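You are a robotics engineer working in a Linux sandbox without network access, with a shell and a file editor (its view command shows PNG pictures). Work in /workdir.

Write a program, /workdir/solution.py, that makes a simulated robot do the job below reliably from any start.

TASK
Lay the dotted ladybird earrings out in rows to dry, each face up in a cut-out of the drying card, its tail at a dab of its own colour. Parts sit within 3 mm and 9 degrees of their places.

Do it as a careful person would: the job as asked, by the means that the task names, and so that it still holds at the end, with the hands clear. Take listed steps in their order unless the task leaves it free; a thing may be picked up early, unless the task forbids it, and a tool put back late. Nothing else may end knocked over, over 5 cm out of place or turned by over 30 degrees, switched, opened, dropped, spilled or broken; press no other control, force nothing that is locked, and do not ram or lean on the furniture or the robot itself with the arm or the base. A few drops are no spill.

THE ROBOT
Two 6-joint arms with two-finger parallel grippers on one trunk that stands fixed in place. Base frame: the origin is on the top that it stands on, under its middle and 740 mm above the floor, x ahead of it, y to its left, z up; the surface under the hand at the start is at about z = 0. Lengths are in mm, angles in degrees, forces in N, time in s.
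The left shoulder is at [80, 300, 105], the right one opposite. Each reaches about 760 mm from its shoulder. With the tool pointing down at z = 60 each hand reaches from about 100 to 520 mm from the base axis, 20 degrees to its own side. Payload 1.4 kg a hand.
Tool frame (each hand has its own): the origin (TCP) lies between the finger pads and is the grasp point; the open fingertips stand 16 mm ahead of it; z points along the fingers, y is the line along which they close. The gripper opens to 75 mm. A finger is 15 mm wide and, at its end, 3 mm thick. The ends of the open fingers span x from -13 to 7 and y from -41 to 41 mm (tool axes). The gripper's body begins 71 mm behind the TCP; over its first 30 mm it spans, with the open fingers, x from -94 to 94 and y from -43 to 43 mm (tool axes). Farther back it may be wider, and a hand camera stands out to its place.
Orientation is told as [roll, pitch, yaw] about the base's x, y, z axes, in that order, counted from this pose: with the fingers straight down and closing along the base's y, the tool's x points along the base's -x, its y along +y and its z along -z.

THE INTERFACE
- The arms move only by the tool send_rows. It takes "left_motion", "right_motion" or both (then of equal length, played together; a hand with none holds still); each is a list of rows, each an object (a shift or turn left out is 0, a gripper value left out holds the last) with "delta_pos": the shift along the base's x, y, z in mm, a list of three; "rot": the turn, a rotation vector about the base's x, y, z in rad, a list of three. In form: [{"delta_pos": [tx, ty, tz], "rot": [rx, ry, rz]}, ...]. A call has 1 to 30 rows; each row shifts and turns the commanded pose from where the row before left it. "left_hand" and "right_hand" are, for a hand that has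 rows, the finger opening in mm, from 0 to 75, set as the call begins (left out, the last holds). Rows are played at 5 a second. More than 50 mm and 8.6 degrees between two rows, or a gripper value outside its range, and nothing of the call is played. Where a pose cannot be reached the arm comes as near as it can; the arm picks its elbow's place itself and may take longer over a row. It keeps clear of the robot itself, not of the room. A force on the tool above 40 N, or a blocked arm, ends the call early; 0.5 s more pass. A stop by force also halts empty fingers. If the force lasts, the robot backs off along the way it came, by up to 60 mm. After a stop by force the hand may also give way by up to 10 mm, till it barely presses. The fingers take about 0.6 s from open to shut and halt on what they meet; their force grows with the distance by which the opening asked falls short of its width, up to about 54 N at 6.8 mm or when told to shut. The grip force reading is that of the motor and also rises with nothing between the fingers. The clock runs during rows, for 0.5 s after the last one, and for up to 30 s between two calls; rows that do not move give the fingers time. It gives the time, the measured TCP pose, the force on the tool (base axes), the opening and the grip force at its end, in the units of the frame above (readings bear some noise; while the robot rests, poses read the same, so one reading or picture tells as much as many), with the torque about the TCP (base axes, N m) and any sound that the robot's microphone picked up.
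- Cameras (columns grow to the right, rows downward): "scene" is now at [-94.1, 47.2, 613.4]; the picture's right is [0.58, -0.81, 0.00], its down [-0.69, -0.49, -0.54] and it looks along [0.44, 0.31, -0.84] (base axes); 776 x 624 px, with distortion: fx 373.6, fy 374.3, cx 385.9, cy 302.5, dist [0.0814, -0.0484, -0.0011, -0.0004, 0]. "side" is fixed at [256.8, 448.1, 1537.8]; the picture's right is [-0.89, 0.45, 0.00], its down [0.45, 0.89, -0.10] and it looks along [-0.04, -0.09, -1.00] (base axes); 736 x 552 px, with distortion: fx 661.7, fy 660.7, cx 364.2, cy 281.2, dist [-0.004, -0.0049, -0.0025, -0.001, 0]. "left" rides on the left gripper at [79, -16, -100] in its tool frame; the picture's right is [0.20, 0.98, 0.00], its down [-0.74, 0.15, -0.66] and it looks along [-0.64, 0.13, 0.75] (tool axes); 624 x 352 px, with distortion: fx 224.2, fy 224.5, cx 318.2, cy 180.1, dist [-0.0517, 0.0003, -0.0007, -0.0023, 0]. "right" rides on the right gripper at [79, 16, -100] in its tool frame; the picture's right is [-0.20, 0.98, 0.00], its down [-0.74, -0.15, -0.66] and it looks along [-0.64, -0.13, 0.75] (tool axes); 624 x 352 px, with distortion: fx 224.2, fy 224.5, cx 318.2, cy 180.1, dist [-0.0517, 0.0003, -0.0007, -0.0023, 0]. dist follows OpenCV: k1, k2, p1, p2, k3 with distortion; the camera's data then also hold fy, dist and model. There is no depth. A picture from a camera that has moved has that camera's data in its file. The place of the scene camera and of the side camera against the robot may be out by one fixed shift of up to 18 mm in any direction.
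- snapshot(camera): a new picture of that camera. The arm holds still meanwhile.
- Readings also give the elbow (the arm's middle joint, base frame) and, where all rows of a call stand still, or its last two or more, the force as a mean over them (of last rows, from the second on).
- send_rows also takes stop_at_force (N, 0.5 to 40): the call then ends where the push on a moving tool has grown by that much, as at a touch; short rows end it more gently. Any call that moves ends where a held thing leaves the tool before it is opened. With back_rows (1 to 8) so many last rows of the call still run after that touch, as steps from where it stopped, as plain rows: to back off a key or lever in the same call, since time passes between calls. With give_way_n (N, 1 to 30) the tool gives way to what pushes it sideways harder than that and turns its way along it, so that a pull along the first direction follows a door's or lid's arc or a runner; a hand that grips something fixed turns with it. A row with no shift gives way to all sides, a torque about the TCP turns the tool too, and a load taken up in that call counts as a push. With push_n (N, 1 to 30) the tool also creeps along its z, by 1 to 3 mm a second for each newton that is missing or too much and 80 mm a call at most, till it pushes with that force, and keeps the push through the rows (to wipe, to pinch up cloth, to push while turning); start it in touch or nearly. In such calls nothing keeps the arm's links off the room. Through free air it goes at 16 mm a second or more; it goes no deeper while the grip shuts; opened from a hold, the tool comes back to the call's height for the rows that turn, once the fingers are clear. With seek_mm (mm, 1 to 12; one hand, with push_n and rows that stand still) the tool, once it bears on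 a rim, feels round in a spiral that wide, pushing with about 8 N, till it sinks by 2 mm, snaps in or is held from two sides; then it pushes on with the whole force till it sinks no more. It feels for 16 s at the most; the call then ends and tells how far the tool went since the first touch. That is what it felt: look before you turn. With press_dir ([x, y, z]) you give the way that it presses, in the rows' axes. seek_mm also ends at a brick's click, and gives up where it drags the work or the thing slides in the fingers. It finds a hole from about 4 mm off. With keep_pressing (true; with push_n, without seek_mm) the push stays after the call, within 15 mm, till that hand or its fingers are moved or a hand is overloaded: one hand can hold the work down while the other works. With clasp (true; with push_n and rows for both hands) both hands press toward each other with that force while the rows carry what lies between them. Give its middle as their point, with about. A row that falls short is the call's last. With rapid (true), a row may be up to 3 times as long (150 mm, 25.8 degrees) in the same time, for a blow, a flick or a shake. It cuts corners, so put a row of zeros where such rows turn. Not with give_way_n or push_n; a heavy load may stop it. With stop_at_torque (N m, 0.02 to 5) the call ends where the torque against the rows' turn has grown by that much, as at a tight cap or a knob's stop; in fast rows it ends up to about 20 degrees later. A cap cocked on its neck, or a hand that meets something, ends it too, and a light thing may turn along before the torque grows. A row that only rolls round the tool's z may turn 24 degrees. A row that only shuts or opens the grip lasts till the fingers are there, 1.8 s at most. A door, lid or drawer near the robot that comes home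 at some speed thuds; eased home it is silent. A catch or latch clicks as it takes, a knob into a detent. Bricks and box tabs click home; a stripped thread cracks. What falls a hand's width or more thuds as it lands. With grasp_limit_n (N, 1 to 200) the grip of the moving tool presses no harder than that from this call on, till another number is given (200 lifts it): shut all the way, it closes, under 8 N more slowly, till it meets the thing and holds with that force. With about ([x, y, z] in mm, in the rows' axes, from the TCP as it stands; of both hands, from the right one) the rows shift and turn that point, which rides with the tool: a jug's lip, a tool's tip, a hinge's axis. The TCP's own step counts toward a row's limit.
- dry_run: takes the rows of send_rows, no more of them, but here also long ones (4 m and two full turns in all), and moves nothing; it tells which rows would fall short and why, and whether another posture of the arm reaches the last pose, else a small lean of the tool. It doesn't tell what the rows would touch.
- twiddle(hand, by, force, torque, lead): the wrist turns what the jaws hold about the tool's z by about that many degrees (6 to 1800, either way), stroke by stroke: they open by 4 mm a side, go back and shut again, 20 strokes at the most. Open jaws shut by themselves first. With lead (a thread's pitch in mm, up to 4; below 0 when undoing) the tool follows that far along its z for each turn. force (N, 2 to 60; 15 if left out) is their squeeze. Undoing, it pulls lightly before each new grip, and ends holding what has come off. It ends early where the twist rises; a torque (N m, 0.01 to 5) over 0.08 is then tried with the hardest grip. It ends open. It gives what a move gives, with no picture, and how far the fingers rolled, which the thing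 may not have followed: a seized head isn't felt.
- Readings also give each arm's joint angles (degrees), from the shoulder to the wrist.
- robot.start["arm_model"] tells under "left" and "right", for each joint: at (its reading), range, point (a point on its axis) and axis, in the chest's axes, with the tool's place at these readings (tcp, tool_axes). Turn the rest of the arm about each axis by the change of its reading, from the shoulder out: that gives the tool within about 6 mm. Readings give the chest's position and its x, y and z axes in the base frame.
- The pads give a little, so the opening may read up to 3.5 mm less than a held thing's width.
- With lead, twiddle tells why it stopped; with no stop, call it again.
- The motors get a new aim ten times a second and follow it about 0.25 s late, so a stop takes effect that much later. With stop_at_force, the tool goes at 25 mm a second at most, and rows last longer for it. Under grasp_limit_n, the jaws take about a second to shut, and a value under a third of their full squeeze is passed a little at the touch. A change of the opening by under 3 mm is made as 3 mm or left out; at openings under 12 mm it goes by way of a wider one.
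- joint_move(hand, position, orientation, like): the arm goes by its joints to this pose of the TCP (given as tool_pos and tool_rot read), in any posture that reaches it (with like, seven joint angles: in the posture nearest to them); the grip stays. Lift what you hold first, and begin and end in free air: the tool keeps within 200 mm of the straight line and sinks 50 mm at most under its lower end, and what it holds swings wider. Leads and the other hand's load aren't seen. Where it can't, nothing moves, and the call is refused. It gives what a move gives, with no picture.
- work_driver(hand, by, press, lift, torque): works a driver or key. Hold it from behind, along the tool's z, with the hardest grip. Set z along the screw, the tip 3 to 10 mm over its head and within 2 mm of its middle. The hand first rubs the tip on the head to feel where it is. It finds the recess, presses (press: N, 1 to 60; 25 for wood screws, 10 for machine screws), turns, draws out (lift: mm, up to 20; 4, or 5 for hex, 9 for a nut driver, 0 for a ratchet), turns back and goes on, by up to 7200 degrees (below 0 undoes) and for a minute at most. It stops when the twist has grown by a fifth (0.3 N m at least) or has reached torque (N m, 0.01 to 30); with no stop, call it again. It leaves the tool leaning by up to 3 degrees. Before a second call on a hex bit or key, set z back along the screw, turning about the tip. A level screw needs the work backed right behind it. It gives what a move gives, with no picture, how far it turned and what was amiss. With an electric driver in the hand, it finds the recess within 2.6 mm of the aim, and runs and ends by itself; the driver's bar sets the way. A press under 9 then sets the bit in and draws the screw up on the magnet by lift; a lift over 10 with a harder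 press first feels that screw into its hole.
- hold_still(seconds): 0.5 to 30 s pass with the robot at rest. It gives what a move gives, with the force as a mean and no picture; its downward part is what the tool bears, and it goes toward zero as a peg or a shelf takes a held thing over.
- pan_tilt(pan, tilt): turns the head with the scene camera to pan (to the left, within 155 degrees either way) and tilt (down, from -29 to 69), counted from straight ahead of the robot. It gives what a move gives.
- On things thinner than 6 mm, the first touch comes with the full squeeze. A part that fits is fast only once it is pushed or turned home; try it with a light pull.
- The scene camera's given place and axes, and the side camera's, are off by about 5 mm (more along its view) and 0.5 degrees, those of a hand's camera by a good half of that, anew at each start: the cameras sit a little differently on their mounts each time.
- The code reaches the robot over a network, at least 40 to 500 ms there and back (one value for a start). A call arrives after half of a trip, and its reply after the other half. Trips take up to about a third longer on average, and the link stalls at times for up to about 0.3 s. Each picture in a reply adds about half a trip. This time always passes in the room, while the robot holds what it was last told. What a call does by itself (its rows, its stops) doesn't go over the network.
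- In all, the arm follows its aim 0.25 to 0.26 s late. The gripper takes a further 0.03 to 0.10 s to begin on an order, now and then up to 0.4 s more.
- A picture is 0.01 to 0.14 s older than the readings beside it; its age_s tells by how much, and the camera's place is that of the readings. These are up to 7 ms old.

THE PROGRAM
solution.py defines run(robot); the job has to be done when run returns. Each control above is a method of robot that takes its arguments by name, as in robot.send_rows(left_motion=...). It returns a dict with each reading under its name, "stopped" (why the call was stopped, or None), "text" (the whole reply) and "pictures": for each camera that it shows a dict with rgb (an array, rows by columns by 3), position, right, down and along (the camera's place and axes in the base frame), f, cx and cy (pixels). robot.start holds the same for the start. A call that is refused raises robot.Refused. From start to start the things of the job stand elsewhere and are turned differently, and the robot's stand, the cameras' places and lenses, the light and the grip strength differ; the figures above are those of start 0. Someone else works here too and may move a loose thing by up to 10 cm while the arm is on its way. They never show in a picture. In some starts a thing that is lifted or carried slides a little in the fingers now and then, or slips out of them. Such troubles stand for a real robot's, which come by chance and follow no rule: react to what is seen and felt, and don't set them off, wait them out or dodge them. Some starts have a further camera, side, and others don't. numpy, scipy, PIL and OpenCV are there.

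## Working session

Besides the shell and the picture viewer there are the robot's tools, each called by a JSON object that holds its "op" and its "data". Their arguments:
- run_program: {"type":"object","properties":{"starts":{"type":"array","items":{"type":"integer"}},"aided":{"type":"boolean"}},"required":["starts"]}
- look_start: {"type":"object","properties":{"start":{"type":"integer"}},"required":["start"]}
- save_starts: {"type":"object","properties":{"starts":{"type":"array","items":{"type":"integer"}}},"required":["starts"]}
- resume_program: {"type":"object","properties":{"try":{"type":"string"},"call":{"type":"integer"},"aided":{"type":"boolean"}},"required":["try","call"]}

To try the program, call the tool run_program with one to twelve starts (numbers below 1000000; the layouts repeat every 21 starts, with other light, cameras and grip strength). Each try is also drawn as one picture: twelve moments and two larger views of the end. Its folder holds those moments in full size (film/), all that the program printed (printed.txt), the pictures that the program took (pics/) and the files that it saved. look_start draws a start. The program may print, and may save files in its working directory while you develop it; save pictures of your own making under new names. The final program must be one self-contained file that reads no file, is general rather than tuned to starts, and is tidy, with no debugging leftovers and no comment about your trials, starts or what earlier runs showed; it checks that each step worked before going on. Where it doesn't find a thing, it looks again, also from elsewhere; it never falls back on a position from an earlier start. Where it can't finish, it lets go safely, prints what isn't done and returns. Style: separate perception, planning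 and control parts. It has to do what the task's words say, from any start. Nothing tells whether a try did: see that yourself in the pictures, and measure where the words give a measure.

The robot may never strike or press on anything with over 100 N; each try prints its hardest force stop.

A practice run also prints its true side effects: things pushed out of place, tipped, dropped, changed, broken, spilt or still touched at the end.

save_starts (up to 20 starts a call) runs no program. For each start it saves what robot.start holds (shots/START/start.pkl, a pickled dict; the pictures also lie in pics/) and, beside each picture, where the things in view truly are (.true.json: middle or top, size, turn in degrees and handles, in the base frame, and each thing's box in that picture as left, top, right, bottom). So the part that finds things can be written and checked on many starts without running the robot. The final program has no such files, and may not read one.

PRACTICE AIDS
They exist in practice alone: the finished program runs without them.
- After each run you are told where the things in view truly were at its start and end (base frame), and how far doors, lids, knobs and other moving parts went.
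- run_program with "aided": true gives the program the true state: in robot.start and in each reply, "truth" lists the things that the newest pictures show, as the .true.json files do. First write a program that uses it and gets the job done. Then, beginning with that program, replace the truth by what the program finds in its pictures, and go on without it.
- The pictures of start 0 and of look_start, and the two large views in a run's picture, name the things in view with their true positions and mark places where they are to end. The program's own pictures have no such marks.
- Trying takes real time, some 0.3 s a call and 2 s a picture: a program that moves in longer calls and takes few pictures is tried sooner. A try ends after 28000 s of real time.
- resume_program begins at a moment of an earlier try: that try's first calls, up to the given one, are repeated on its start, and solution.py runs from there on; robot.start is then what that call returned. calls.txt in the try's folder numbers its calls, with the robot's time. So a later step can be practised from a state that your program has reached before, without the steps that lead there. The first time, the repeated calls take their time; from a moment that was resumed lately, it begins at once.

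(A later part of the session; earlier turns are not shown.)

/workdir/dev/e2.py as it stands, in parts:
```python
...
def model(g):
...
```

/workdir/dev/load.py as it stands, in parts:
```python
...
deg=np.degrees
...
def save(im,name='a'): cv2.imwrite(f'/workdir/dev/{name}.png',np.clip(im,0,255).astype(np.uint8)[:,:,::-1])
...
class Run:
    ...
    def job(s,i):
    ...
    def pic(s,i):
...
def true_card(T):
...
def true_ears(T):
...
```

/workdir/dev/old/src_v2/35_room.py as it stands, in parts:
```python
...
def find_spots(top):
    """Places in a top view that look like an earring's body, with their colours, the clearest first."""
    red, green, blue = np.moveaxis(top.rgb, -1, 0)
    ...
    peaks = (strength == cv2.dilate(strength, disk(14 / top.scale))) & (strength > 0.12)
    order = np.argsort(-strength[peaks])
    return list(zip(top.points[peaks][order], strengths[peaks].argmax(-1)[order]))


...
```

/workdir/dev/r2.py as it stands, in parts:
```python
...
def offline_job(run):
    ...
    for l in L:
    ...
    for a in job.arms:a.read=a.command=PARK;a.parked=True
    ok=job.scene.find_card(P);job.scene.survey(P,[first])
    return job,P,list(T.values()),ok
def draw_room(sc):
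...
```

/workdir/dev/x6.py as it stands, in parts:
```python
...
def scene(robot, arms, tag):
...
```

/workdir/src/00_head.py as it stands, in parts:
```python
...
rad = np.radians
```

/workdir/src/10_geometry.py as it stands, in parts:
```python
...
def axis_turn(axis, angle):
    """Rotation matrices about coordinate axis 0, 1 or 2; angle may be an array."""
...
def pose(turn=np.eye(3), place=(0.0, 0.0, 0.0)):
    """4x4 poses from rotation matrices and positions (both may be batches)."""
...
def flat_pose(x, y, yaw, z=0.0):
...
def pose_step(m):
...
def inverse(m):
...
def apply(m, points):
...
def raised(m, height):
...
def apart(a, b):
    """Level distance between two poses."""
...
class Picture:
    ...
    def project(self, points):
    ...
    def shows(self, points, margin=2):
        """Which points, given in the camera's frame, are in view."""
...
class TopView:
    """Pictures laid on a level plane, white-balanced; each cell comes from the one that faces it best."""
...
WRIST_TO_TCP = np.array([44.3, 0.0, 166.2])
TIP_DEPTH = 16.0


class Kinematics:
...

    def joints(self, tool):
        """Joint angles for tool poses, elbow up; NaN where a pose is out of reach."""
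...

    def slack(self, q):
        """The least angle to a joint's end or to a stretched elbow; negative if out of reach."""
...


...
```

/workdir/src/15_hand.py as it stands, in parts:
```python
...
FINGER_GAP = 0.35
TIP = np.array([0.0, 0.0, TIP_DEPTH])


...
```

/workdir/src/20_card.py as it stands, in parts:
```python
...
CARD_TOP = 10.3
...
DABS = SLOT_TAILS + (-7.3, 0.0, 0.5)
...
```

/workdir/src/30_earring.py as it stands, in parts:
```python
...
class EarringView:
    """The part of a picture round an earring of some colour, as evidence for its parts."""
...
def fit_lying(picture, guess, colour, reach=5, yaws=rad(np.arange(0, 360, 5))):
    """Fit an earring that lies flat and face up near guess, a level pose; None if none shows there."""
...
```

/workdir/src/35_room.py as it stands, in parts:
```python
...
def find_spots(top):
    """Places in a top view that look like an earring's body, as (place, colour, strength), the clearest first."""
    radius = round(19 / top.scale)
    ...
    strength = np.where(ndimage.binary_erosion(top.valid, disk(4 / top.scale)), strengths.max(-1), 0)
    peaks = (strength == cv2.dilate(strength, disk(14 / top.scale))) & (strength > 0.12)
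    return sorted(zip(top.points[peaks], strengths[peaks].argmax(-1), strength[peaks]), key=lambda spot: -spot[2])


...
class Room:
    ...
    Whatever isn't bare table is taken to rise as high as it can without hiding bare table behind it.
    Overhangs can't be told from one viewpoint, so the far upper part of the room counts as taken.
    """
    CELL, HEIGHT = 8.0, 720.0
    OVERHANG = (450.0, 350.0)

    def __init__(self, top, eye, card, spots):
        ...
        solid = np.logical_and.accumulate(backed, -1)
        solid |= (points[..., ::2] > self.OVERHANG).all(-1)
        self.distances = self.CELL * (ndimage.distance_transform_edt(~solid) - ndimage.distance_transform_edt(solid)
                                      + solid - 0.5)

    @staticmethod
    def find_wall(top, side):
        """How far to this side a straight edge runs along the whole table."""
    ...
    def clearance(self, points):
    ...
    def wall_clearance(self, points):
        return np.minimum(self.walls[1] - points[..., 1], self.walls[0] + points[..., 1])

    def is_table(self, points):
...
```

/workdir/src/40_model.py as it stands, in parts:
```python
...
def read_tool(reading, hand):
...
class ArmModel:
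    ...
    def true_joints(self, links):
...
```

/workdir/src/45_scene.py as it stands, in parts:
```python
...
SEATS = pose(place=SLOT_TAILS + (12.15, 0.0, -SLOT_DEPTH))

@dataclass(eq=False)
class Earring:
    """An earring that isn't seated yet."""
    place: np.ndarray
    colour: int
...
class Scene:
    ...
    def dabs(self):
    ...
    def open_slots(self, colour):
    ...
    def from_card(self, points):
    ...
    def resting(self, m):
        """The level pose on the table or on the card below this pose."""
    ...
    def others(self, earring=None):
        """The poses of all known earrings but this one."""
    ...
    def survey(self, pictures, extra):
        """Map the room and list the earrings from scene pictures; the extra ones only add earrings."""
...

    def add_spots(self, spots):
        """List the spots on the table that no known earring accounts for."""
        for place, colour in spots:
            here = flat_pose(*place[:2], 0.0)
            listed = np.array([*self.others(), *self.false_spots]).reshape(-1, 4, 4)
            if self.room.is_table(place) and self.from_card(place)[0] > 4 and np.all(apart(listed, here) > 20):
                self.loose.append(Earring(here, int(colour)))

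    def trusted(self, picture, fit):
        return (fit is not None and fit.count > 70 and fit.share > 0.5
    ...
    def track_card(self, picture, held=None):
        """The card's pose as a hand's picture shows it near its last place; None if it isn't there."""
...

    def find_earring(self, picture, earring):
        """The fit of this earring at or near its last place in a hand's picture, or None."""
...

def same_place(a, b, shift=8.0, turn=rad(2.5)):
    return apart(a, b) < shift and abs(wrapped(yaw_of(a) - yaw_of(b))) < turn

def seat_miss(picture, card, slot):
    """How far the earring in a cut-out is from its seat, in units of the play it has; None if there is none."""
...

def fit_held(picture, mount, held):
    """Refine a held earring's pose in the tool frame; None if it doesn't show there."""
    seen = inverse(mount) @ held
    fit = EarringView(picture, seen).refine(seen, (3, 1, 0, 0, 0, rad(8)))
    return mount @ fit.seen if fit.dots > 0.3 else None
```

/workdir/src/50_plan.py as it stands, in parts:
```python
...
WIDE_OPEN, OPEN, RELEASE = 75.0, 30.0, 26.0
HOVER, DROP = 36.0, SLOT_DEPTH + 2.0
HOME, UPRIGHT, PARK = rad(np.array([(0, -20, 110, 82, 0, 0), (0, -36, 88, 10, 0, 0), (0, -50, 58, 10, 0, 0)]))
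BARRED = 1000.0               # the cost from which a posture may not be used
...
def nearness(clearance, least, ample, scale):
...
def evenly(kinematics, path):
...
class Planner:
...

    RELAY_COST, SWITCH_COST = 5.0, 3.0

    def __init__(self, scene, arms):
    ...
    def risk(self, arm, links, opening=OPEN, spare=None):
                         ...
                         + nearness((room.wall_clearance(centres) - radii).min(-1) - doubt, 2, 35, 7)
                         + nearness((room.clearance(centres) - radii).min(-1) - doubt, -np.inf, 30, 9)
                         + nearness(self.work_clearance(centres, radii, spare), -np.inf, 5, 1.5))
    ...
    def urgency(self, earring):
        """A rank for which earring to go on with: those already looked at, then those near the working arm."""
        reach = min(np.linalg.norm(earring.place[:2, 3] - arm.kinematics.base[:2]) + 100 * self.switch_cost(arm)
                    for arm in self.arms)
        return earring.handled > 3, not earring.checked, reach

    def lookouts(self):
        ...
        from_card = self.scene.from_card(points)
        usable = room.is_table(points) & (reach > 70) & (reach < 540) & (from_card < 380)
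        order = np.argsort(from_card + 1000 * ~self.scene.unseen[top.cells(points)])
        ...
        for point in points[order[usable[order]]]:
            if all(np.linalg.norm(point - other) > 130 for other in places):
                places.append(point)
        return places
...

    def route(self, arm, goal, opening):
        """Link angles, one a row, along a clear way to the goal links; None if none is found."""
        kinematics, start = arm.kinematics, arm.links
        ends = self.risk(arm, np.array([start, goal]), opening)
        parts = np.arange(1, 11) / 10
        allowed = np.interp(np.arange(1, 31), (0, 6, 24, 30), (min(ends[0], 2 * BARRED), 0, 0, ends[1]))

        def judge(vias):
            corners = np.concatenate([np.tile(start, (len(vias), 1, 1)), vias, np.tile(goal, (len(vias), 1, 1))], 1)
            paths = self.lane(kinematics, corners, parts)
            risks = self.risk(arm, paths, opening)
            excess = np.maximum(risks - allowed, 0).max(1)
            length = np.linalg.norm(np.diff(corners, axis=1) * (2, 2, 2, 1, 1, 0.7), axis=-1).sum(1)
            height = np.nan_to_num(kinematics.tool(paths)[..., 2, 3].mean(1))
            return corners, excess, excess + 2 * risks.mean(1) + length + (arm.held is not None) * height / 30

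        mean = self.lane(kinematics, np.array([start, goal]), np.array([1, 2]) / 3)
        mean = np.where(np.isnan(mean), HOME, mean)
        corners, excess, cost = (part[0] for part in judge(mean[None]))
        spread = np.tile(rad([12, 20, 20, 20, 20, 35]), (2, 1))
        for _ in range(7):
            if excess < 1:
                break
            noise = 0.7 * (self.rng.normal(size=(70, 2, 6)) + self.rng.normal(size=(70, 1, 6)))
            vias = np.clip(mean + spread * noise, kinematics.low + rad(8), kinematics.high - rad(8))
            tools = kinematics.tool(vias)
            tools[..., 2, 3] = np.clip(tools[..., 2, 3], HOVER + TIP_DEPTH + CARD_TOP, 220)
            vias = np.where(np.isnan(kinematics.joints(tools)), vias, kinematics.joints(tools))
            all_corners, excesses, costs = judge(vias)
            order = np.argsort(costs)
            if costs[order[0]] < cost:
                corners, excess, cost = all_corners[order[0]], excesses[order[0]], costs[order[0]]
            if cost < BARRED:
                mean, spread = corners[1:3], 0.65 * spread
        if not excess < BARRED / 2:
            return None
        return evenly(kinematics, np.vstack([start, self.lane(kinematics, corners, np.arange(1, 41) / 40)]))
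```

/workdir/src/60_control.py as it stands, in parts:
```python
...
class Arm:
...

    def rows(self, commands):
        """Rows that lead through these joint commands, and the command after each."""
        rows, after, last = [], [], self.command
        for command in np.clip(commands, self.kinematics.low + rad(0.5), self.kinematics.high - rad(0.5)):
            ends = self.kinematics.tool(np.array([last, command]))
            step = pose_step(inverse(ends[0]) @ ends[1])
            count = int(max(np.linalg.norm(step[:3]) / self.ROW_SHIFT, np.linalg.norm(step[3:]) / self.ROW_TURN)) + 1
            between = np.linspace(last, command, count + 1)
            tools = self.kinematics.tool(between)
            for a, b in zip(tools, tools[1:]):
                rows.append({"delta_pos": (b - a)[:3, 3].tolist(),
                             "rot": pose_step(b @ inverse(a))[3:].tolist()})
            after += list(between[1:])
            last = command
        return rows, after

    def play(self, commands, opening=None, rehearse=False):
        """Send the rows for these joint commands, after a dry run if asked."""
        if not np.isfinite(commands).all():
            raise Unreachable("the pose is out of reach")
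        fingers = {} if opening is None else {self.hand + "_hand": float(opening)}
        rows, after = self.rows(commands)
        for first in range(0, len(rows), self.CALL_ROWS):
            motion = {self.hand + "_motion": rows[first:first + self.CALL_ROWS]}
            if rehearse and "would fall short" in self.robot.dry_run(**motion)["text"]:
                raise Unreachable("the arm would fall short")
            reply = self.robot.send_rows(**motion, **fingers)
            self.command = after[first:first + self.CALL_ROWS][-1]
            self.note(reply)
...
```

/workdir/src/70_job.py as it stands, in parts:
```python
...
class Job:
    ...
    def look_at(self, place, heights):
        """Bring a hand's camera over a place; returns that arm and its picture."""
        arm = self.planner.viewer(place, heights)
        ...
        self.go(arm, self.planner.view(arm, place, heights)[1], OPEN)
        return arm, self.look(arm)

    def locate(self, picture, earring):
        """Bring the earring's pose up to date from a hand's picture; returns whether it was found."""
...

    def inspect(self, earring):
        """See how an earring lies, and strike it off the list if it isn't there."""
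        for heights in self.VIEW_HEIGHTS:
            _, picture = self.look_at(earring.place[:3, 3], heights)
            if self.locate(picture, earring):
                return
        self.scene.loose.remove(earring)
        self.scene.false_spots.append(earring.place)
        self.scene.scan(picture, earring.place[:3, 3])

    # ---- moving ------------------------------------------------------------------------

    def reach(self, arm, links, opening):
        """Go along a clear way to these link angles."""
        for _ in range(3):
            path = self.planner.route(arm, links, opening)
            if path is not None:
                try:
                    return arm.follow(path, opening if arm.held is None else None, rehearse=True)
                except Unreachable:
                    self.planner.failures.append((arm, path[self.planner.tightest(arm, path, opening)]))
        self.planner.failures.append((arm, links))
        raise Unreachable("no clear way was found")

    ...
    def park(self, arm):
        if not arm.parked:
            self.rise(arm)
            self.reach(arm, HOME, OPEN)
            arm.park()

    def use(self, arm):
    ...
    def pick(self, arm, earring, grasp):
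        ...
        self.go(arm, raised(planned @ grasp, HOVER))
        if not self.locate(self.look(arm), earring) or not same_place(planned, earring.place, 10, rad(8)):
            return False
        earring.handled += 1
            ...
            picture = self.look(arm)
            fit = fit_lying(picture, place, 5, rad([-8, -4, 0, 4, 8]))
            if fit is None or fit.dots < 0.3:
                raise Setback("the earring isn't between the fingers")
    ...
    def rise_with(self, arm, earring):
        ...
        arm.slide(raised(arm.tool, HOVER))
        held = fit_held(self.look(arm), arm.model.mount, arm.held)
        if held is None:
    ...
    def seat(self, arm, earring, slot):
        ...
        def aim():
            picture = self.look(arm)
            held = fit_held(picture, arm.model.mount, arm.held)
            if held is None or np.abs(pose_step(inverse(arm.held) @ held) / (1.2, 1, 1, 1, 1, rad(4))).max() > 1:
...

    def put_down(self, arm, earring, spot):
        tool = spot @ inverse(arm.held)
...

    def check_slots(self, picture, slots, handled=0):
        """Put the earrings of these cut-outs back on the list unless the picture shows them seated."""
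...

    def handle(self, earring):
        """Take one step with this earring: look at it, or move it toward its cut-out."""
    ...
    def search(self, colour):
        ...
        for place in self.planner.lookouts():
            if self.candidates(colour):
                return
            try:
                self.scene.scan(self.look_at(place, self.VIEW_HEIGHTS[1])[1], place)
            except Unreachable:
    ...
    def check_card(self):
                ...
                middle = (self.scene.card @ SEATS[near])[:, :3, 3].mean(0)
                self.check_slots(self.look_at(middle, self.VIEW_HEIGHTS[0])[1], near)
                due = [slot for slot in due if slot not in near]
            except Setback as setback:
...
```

View /workdir/dev/a.png

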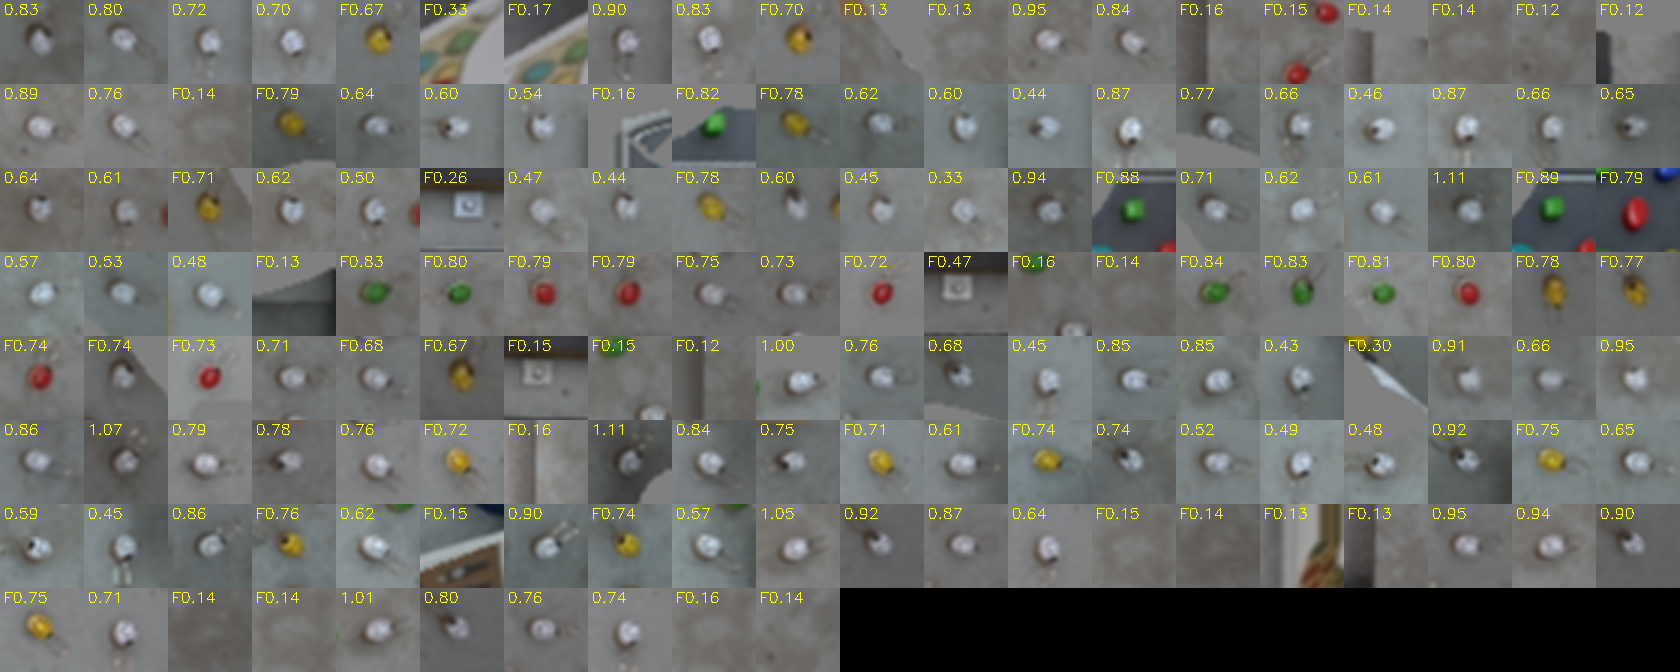

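```bash
cd /workdir; python3 - <<'E'
p='/workdir/src/35_room.py';s=open(p).read()
s=s.replace("as (place, colour, strength), the clearest first","with their colours, the clearest first").replace("(strength > 0.12)","(strength > 0.24)")
s=s.replace("    return sorted(zip(top.points[peaks], strengths[peaks].argmax(-1), strength[peaks]), key=lambda spot: -spot[2])","    order = np.argsort(-strength[peaks])\n    return list(zip(top.points[peaks][order], strengths[peaks].argmax(-1)[order]))")
open(p,'w').write(s)
E
cat > dev/q4.py <<'E'
exec(open('/workdir/dev/r2.py').read().split("if __name__")[0])
R=Run('016');P=[R.pic(k) for k in (508,509,510)];job=P[2].job;sc=job.scene;sc.loose=[];sc.survey(P,[]);pl=job.planner
M={l[1]:l for l in R.log if l[0]=='move'}
for c,h in((1691,1),(2083,0),(3347,1)):
    a=job.arms[h];q=a.kinematics.joints(read_tool(M[c][2],a.hand));cen,rr=pl.bulk(a,a.model.true_joints(q[None]),30);cen=apply(a.model.stand,cen)[0]
    cl=sc.room.clearance(cen)-rr;print(c,deg(q),'room',cl.min().round(),cen[cl.argmin()],'fore',cl[-8:],'robot',pl.robot_clearance(a,q[None],30),pl.risk(a,q[None]))
    if c==1691:print(cen[-8:]);C=cen
im=P[2].rgb.copy()
for u in P[2].project(C[-8:]):cv2.circle(im,tuple(int(v) for v in u),3,(255,0,0),-1)
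d=draw_room(sc);save(np.hstack([im,np.pad(d,((0,im.shape[0]-d.shape[0]),(0,0),(0,0)))]))
E
python3 dev/q4.py
```

```text
1691 [-22.04  47.42  43.37  66.44 -27.61 -51.96] room -34.0 [ 606.97 -426.18  201.25] fore [  5.85 -27.69  12.35  34.22  68.76  74.13  19.89 -22.1 ] robot [198.16] [50.83]
[[ 580.98 -502.84  293.74]
 [ 498.64 -471.37  337.69]
 [ 512.82 -476.61  300.65]
 [ 267.7  -382.04  288.95]
 [ 272.46 -384.15  333.24]
 [ 339.25 -409.91  334.31]
 [ 396.53 -431.99  335.09]
 [ 449.05 -452.24  335.72]]
2083 [ 18.76 -32.79 143.05  66.92  -4.33 -42.29] room 199.0 [256.32 361.2  220.92] fore [198.89 225.28 239.46 297.59 336.12 336.47 317.64 271.58] robot [7.26] [10.66]
3347 [-64.35 -68.46 140.25  79.42 -12.71  60.06] room 64.0 [ 125.51 -414.87  194.5 ] fore [ 77.86 171.56 148.56 116.92 161.56 203.71 246.02 216.52] robot [0.42] [13.16]
```

View /workdir/dev/a.png

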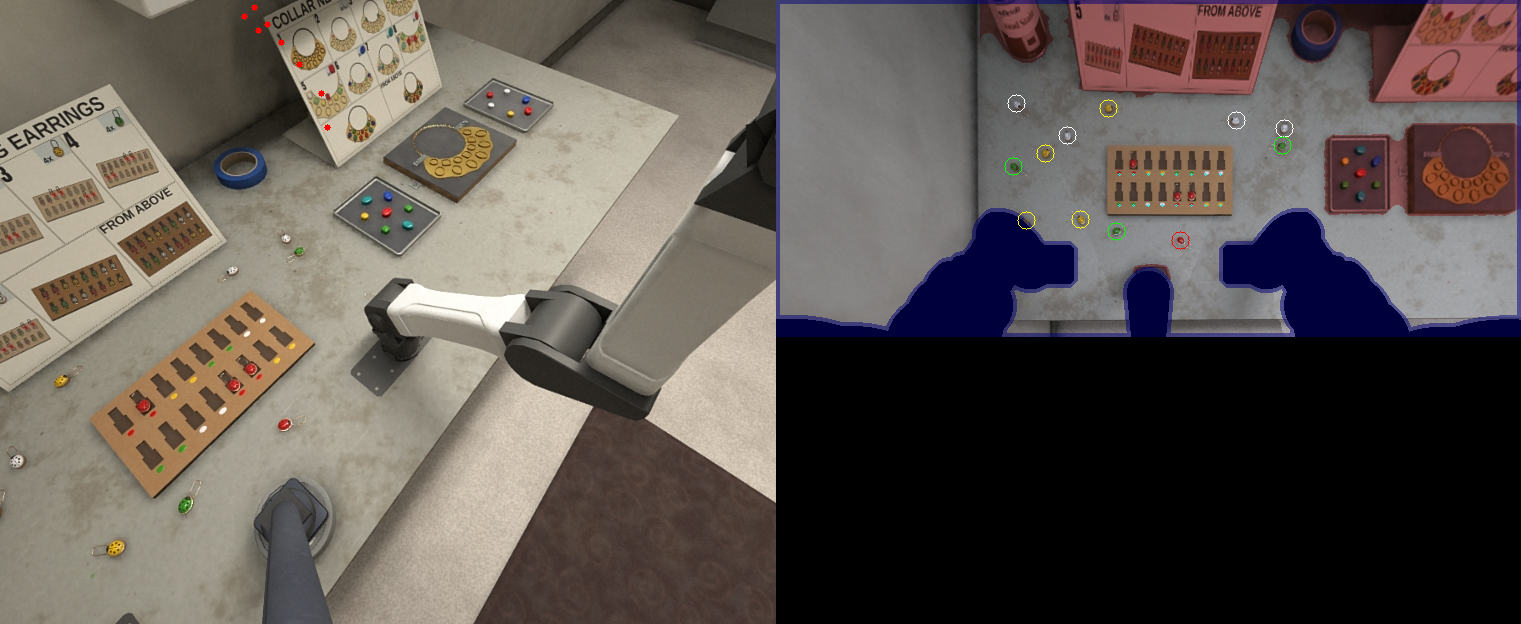

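```bash
cd /workdir; python3 - <<'E'
def edit(p,pairs):
    p='/workdir/src/'+p;s=open(p).read()
    for a,b in pairs:
        if isinstance(a,tuple):
            i=s.index(a[0]);j=s.index(a[1],i) if a[1] else len(s);s=s[:i]+b+s[j:]
        else:
            assert s.count(a)==1,(p,a,s.count(a));s=s.replace(a,b)
    open(p,'w').write(s)
open('/workdir/dev/ed.py','w').write('''def edit(p,pairs):
    p='/workdir/src/'+p;s=open(p).read()
    for a,b in pairs:
        if isinstance(a,tuple):
            i=s.index(a[0]);j=s.index(a[1],i) if a[1] else len(s);s=s[:i]+b+s[j:]
        else:
            assert s.count(a)==1,(p,a,s.count(a));s=s.replace(a,b)
    open(p,'w').write(s)
''')
edit('10_geometry.py',[("TIP_DEPTH = 16.0\n","TIP_DEPTH = 16.0\nTIP = np.array([0.0, 0.0, TIP_DEPTH])\n"),
(("    def joints(self, tool):","    def slack(self"),'''    def stance(self, q):
        """Postures as azimuth, the wrist's reach, the fingertips' height, pitch, lean and roll."""
        tool = self.tool(q)
        wrist = tool[..., :3, 3] - tool[..., :3, :3] @ WRIST_TO_TCP - self.base
        return np.stack([q[..., 0], np.hypot(wrist[..., 0], wrist[..., 1]), (tool @ np.r_[TIP, 1])[..., 2],
                         q[..., 1:4].sum(-1), q[..., 4], q[..., 5]], -1)

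    def posture(self, stance):
        """Joint angles for stances, elbow up; NaN where one is out of reach."""
        azimuth, reach, height, pitch, lean, roll = np.moveaxis(stance, -1, 0)
        drop = (axis_turn(1, pitch) @ axis_turn(0, lean) @ axis_turn(2, roll) @ (WRIST_TO_TCP + TIP))[..., 2]
        out = reach - self.SHOULDER - self.WRIST * np.sin(pitch)
        up = height - drop - self.base[2] - self.WRIST * np.cos(pitch)
        cosine = (out ** 2 + up ** 2 - self.UPPER ** 2 - self.FORE ** 2) / (2 * self.UPPER * self.FORE)
        bend = np.arccos(np.where(np.abs(cosine) <= 1, cosine, np.nan))
        shoulder = np.arctan2(out, up) - np.arctan2(self.FORE * np.sin(bend),
                                                    self.UPPER + self.FORE * np.cos(bend))
        elbow = bend + self.BEND
        return np.stack([azimuth, shoulder, elbow, pitch - shoulder - elbow, lean, roll], -1)

    def joints(self, tool):
        """Joint angles for tool poses."""
        wrist = tool[..., :3, 3] - tool[..., :3, :3] @ WRIST_TO_TCP - self.base
        azimuth = np.arctan2(wrist[..., 1], wrist[..., 0])
        m = axis_turn(2, -azimuth) @ tool[..., :3, :3]
        return self.posture(np.stack([
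            azimuth, np.hypot(wrist[..., 0], wrist[..., 1]), (tool @ np.r_[TIP, 1])[..., 2],
            np.arctan2(m[..., 0, 2], m[..., 2, 2]) % (2 * np.pi), -np.arcsin(np.clip(m[..., 1, 2], -1, 1)),
            np.arctan2(m[..., 1, 0], m[..., 1, 1])], -1))

''')])
edit('15_hand.py',[("TIP = np.array([0.0, 0.0, TIP_DEPTH])\n","")])
edit('35_room.py',[("        solid |= (points[..., ::2] > self.OVERHANG).all(-1)\n",""),
("    Overhangs can't be told from one viewpoint, so the far upper part of the room counts as taken.","    Overhangs can't be told from one viewpoint, so the far upper part of the room counts as wall."),
("    OVERHANG = (450.0, 350.0)","    OVERHANG = np.array([470.0, 350.0])"),
("        return np.minimum(self.walls[1] - points[..., 1], self.walls[0] + points[..., 1])",
'''        before = self.OVERHANG - points[..., ::2]
        return np.min([self.walls[1] - points[..., 1], self.walls[0] + points[..., 1],
                       np.linalg.norm(np.maximum(before, 0), axis=-1) + np.minimum(before.max(-1), 0)], 0)''')])
edit('45_scene.py',[(("    def add_spots(self","    def trusted("),'''    def add_spots(self, spots):
        """List the spots on the table that no known earring accounts for."""
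        for place, colour in spots:
            here = flat_pose(*place[:2], 0.0)
            listed = np.array([*self.others(), *self.false_spots]).reshape(-1, 4, 4)
            if self.room.is_table(place) and self.from_card(place)[0] > 4 and np.all(apart(listed, here) > 20):
                self.loose.append(Earring(here, int(colour)))

'''),
(("    def find_earring(self","def same_place"),'''    def unlisted(self, picture, middle, spare=None):
        """Yield the fits of the earrings in a hand's picture that aren't listed, or are the spare one;
        those nearest to middle, a pose, come first."""
        top = TopView([picture], middle[:2, 3], (140.0, 140.0), 2.0, middle[2, 3] + 5)
        known = [*self.others(spare), *self.card @ pose(place=DABS)]
        guesses = [(self.resting(pose(place=place)), colour) for place, colour in find_spots(top)
                   if self.room.is_table(place) and apart(np.array(known), pose(place=place)).min() > 9]
        if spare is not None:
            guesses.append((spare.place, spare.colour))
        for guess, colour in sorted(guesses, key=lambda entry: apart(entry[0], middle))[:8]:
            fit = fit_lying(picture, guess, colour, 6)
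            if fit and (fit.hook > 0.2 or fit.dots > 0.5) and np.all(
                    apart(self.others(spare), picture.pose @ fit.seen) > 12):
                yield fit

    def find_earring(self, picture, earring):
        """Bring an earring's pose up to date from a hand's picture; returns whether it was found."""
        earring.checked = False
        for fit in self.unlisted(picture, earring.place, earring):
            place = self.resting(picture.pose @ fit.seen)
            if fit.colour == earring.colour or apart(place, earring.place) < 15:
                earring.place, earring.colour, earring.checked = place, fit.colour, True
                break
        return earring.checked

    def scan(self, picture, place):
        """List the earrings that a hand's picture shows round a place, and note that part as seen."""
        for fit in self.unlisted(picture, self.resting(pose(place=place))):
            self.loose.append(Earring(self.resting(picture.pose @ fit.seen), fit.colour))
        near = np.linalg.norm(self.room.top.points - place, axis=-1) < 140
        self.unseen[near] &= ~picture.shows(apply(inverse(picture.pose), self.room.top.points[near]), 10)

    def slot_under(self, earring):
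        """The open cut-out of its colour in or on which an earring lies, or None."""
        return next((slot for slot in self.open_slots(earring.colour)
                     if apart(self.card @ SEATS[slot], earring.place) < 8), None)

    def is_seated(self, picture, card, slot):
        """Whether a picture, which shows the card at this pose, shows an earring lying right in a cut-out."""
        seat = card @ SEATS[slot]
        fit = fit_lying(picture, seat, self.dabs[slot], 4, rad(np.arange(-10, 11, 5)))
        if fit is None:
            return False
        miss = pose_step(inverse(seat) @ picture.pose @ fit.seen)[[0, 1, 5]]
        return np.all(np.abs(miss) < SEAT_PLAY)


'''),
(("def seat_miss(","def fit_held"),""),
("def fit_held(picture, mount, held):","def fit_held(picture, mount, held, colour):"),
("EarringView(picture, seen).refine","EarringView(picture, seen, colour).refine"),
("if fit.dots > 0.3 else None","if fit.face_up else None"),
("\n\n\n@dataclass(eq=False)","\nSEAT_PLAY = np.array([2.0, 2.0, rad(4)])\n\n\n@dataclass(eq=False)")])
edit('50_plan.py',[("nearness((room.clearance(centres) - radii).min(-1) - doubt, -np.inf, 30, 9)","nearness((room.clearance(centres) - radii).min(-1) - doubt, -25, 30, 9)"),
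(("    @staticmethod\n    def lane(",None),'''    def route(self, arm, goal, opening):
        """Link angles, one a row, along a clear way to the goal links; None if none is found."""
        kinematics = arm.kinematics
        ends = np.array([arm.links, goal])
        first, last = kinematics.stance(ends)
        end_risks = self.risk(arm, ends, opening)
        if not end_risks[1] < BARRED:
            return None
        allowed = np.interp(np.arange(1, 31), (0, 8, 22, 30), (min(end_risks[0], 2 * BARRED), 0, 0, end_risks[1]))
        allowed[:4] = min(end_risks[0], 2 * BARRED)

        def paths_by(vias, count):
            corners = np.concatenate([np.tile(first, (len(vias), 1, 1)), vias, np.tile(last, (len(vias), 1, 1))], 1)
            stances = np.linspace(corners[:, :-1], corners[:, 1:], count + 1, axis=2)[:, :, 1:]
            return kinematics.posture(stances.reshape(len(vias), -1, 6))

        def judge(vias):
            paths = paths_by(vias, 10)
            risks = self.risk(arm, paths, opening)
            excess = np.maximum(risks - allowed, 0).max(1)
            length = np.nan_to_num(np.linalg.norm(np.diff(paths, axis=1) * (2, 2, 2, 1, 1, 0.7), axis=-1)).sum(1)
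            height = (arm.held is not None) * vias[..., 2].max(1) / 20
            return excess, excess + 2 * np.minimum(risks, BARRED).mean(1) + length + height

        best = np.linspace(first, last, 4)[1:3].clip(self.VIA_LEAST, self.VIA_MOST)
        (excess,), (cost,) = judge(best[None])
        spread = self.VIA_SPREAD
        for _ in range(7):
            if excess < 1:
                break
            noise = 0.7 * (self.rng.normal(size=(70, 2, 6)) + self.rng.normal(size=(70, 1, 6)))
            vias = (best + spread * noise).clip(self.VIA_LEAST, self.VIA_MOST)
            excesses, costs = judge(vias)
            if costs.min() < cost:
                best, excess, cost = vias[costs.argmin()], excesses[costs.argmin()], costs.min()
            if cost < BARRED:
                spread = 0.7 * spread
        if not excess < 25:
            return None
        return evenly(kinematics, np.vstack([arm.links, paths_by(best[None], 40)[0]]))
'''),
("    RELAY_COST, SWITCH_COST = 5.0, 3.0\n",'''    RELAY_COST, SWITCH_COST = 4.0, 3.0
    VIA_LEAST = np.r_[-np.pi, 130, HOVER + CARD_TOP, rad([135, -35, -110])]
    VIA_MOST = np.r_[np.pi, 470, 220, rad([215, 35, 110])]
    VIA_SPREAD = np.r_[rad(14), 60, 35, rad([14, 12, 35])]
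'''),
("        return earring.handled > 3, not earring.checked, reach","        return earring.handled > 3, not earring.checked, self.scene.from_card(earring.place[:3, 3])[0] > 340, reach"),
("those already looked at, then those near the working arm","those already looked at, then the near ones"),
('''            if all(np.linalg.norm(point - other) > 130 for other in places):
                places.append(point)''','''            if all(np.linalg.norm(point - other) > 130 for other in places):
                places.append(point)'''),
("(reach < 540) & (from_card < 380)","(reach < 500) & (from_card < 340)\n        usable &= room.clearance(points + (0, 0, 100)) > 50"),
])
edit('60_control.py',[(("        for first in range(0, len(rows), self.CALL_ROWS):","            self.command = after[first"),'''        if rehearse:
            self.rehearse(after)
        for first in range(0, len(rows), self.CALL_ROWS):
            reply = self.robot.send_rows(**{self.hand + "_motion": rows[first:first + self.CALL_ROWS]}, **fingers)
'''),
(("    def rows(self, commands):","    def play(self"),'''    def rows(self, commands):
        """The rows that lead from the last command through these."""
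        tools = self.kinematics.tool(np.vstack([self.command, commands]))
        return [{"delta_pos": (b - a)[:3, 3].tolist(), "rot": pose_step(b @ inverse(a))[3:].tolist()}
                for a, b in zip(tools, tools[1:])]

    def subdivided(self, commands):
        """These joint commands, within the joints' ranges and with more between those too far apart for a row."""
        steps, last = [], self.command
        for command in np.clip(commands, self.kinematics.low + rad(0.5), self.kinematics.high - rad(0.5)):
            ends = self.kinematics.tool(np.array([last, command]))
            step = pose_step(inverse(ends[0]) @ ends[1])
            count = int(max(np.linalg.norm(step[:3]) / self.ROW_SHIFT, np.linalg.norm(step[3:]) / self.ROW_TURN)) + 1
            steps += list(np.linspace(last, command, count + 1)[1:])
            last = command
        return np.array(steps)

    def rehearse(self, commands):
        chosen = np.unique(np.linspace(0, len(commands) - 1, self.CALL_ROWS).round().astype(int))
        if "would fall short" in self.robot.dry_run(**{self.hand + "_motion": self.rows(commands[chosen])})["text"]:
            raise Unreachable("the arm would fall short")

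'''),
("        rows, after = self.rows(commands)\n","        commands = self.subdivided(commands)\n"),
("self.rehearse(after)","self.rehearse(commands)"),
('''        for first in range(0, len(rows), self.CALL_ROWS):
            reply = self.robot.send_rows(**{self.hand + "_motion": rows[first:first + self.CALL_ROWS]}, **fingers)
            self.command = after[first:first + self.CALL_ROWS][-1]
''','''        for part in np.split(commands, range(self.CALL_ROWS, len(commands), self.CALL_ROWS)):
            reply = self.robot.send_rows(**{self.hand + "_motion": self.rows(part)}, **fingers)
            self.command = part[-1]
''')])
edit('70_job.py',[(("    def locate(self","    # ---- moving"),'''    def inspect(self, earring):
        """See how an earring lies, and strike it off the list if it is seated or isn't there."""
        for heights in self.VIEW_HEIGHTS:
            picture = self.look_at(earring.place[:3, 3], heights)
            slot = self.scene.slot_under(earring)
            if slot is not None and self.scene.is_seated(picture, self.card_in(picture), slot):
                self.scene.loose.remove(earring)
                self.scene.filled[slot] = True
                return
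            if self.scene.find_earring(picture, earring):
                return
        self.scene.loose.remove(earring)
        self.scene.false_spots.append(earring.place)
        self.scene.scan(picture, earring.place[:3, 3])

    def card_in(self, picture, held=None):
        """The card's pose in a hand's picture, where it has to be near its last place."""
        before, card = self.scene.card, self.scene.track_card(picture, held)
        if card is None or not same_place(before, card):
            raise Setback("the card has been moved")
        return card

'''),
("returns that arm and its picture","returns its picture"),("        return arm, self.look(arm)","        return self.look(arm)"),
("        if not self.locate(self.look(arm), earring) or not same_place(planned, earring.place, 10, rad(8)):\n            return False","        found = self.scene.find_earring(self.look(arm), earring)\n        if not found or not same_place(planned, earring.place, 10, rad(8)):\n            return False"),
("fit_lying(picture, place, 5, rad([-8, -4, 0, 4, 8]))\n            if fit is None or fit.dots < 0.3:","fit_lying(picture, place, earring.colour, 5, rad([-8, -4, 0, 4, 8]))\n            if fit is None:"),
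("fit_held(self.look(arm), arm.model.mount, arm.held)","fit_held(self.look(arm), arm.model.mount, arm.held, earring.colour)"),
(("            held = fit_held(picture, arm.model.mount, arm.held)","    def put_down("),'''            held = fit_held(picture, arm.model.mount, arm.held, earring.colour)
            if held is None or not same_place(inverse(arm.held) @ held, np.eye(4), 1.2, rad(5)):
                raise Setback("the earring has slid in the fingers")
            return arm.held, raised(self.card_in(picture, arm.tool @ arm.held) @ SEATS[slot], DROP)

        self.go(arm, raised(self.scene.card @ SEATS[slot] @ inverse(arm.held), DROP + 22))
        arm.slide(raised(aim()[1] @ inverse(arm.held), 1.5), 8.0, rehearse=True)
        if arm.settle(aim, self.SEAT_TOLERANCE, 14) > 2:
            self.scene.reopen(slot)
            raise Setback("the earring doesn't come to its cut-out")
        self.let_go(arm, earring)
        picture = self.look(arm)
        if self.scene.is_seated(picture, self.card_in(picture), slot):
            self.scene.loose.remove(earring)
            self.scene.filled[slot] = True

'''),
(("    def check_slots(self","    def handle(self"),""),
("self.scene.scan(self.look_at(place, self.VIEW_HEIGHTS[1])[1], place)","self.scene.scan(self.look_at(place, self.VIEW_HEIGHTS[1]), place)"),
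("                self.check_slots(self.look_at(middle, self.VIEW_HEIGHTS[0])[1], near)\n","""                picture = self.look_at(middle, self.VIEW_HEIGHTS[0])
                card = self.card_in(picture)
                for slot in near:
                    if not self.scene.is_seated(picture, card, slot):
                        self.scene.reopen(slot)
"""),
("""            if self.candidates(colour):
                return
            try:""","""            if self.candidates(colour):
                return
            try:"""),
("""        if not arm.parked:
            self.rise(arm)
            self.reach(arm, HOME, OPEN)
            arm.park()
""","""        for tries_left in (2, 1, 0):
            try:
                if not arm.parked:
                    self.rise(arm)
                    self.reach(arm, HOME, OPEN)
                    arm.park()
            except Setback:
                self.planner.failures.append((arm, arm.links))
                if not tries_left:
                    raise
""")])
edit('45_scene.py',[("    def slot_under(self",'''    def reopen(self, slot):
        """Count a cut-out as open, and have it looked at for what may lie there."""
        self.filled[slot] = False
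        self.loose.append(Earring(self.resting(self.card @ SEATS[slot]), self.dabs[slot]))

    def slot_under(self''')])
E
cat > dev/q5.py <<'E'
exec(open('/workdir/dev/load.py').read())
R=Run('016');K=np.array([1,1,1,57.3,57.3,57.3]);D=[]
H=[l for l in R.log if l[0]=='held'];last=None
for _,i,held,r in H[:420]:
    p=R.pic(i);a=p.arm;e=[x for x in p.job.scene.loose if not x[2]] if 0 else None
    E=true_ears(p.truth);tip=(a.tool@held)[:3,3];c=min(E,key=lambda x:np.linalg.norm(x[0][:3,3]-tip+apply(p.job.scene.card,np.zeros((1,3)))[0]*[1,1,0]-(true_card(p.truth)[:3,3]*[1,1,0] if true_card(p.truth) is not None else p.job.scene.card[:3,3]*[1,1,0]-[6,-5,0])))[1]
    if last is None or not np.allclose(last[0],held): 
        if p.job.scene.from_card(tip)[0]>0 and last is None or r is not None and not (last and np.allclose(last[0],held)):
            ref=fit_held(p,a.model.mount,held,c);last=(r,ref);continue
    n=fit_held(p,a.model.mount,last[1],c) if last[1] is not None else None
    if n is None:print('none',i);continue
    D.append((i,c,*(pose_step(inverse(last[1])@n)*K)[[0,1,5]]))
D=np.array(D);print(len(D),np.percentile(D[:,2:],[0,2,25,50,75,98,100],0))
E
python3 dev/q5.py; sed -i 's/job.scene.survey(P,\[first\])/job.scene.survey(P,[first])/' dev/r2.py; python3 dev/p1.py 014_start10
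```

```text
none 333
none 626
none 627
none 628
none 629
none 630
none 631
none 632
none 633
none 634
381 [[-0.34 -0.08 -1.35]
 [-0.23 -0.05 -1.15]
 [-0.04  0.   -0.52]
 [ 0.04  0.03 -0.19]
 [ 0.16  0.06  0.3 ]
 [ 0.3   0.1   0.88]
 [ 0.58  0.15 21.38]]
014_start10 left views 11 [0.   0.   0.   0.   0.   0.92 0.   0.   0.   0.   0.69] home [1.78] 0.1
   0 [245. 193.] -40 left (0, 0, 0) 0.7 0 None [(9, 0.8, 162), (26, 0.3, 80)] 0.0 0.2
   0 [77. 86.] -114 left (0, 0, -20) 4.7 1 None [(31, 1.2, 98), (23, 1.3, 94)] 0.0 0.4
   0 [236.  85.] 153 left (180, 0, 0) 6.6 None [240. 160.] [(23, 0.0, 72), (22, 0.0, 62)] 0.2 0.1
   0 [240. 160.] 24 left (0, -13, 0) 1.5 12 None [(28, 0.0, 62), (20, 0.1, 111)] 0.0 0.1
   0 [328. 141.] -104 left (0, -26, 20) 8.7 13 None [(21, 0.0, 62), (20, 0.5, 75)] 0.0 0.2
   1 [ 80. 612.] -16 left (0, 0, -10) 1.3 3 None [(15, 0.5, 62), (14, 0.0, 63)] 0.0 0.0
   1 [363. 520.] 111 left (0, 0, 29) 22.7 None [240. 180.] [(22, 13.1, 63), (45, 9.1, 60)] 0.2 0.4
   1 [240. 180.] -72 left (0, 0, -10) 1.1 2 None [(9, 0.0, 62), (23, 0.0, 66)] 0.0 0.1
   1 [215. 733.] 68 left (0, 0, -20) 11.7 None [120. 600.] [(13, 0.0, 63), (18, 0.0, 61)] 0.2 0.0
   1 [120. 600.] 168 left (0, 13, 20) 3.6 15 None [(9, 0.0, 62), (29, 0.3, 92)] 0.0 0.1
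   2 [ 27. 439.] -157 left (180, 13, 29) 9.9 8 None [(25, 4.1, 62), (31, 0.8, 76)] 0.1 0.3
   2 [125. 172.] -72 left (0, 26, 20) 6.6 9 None [(40, 0.0, 91), (34, 0.1, 114)] 0.0 0.3
   2 [344.  67.] 19 left (0, -13, -10) 2.9 4 None [(38, 0.0, 75), (31, 0.1, 100)] 0.0 0.5
   2 [277. 675.] -34 left (0, 0, -10) 2.6 5 None [(19, 0.0, 63), (17, 0.1, 63)] 0.0 0.2
   3 [173. 165.] 78 left (0, 0, 10) 0.4 11 None [(20, 0.0, 63), (23, 0.1, 82)] 0.0 0.1
   3 [362. 269.] 94 left (180, -26, 29) 12.1 10 None [(25, 3.4, 89), (49, 1.4, 72)] 0.0 0.4
   3 [274. 591.] 32 left (0, 0, -10) 1.7 7 None [(22, 0.0, 62), (19, 0.1, 63)] 0.0 0.1
   3 [388. 652.] -68 left (180, 39, 20) 15.5 None [180. 180.] [(32, 0.2, 72), (23, 0.0, 60)] 0.2 0.3
   3 [180. 180.] -144 left (0, 0, -10) 2.1 6 None [(37, 0.0, 61), (25, 0.2, 63)] 0.0 0.1
```

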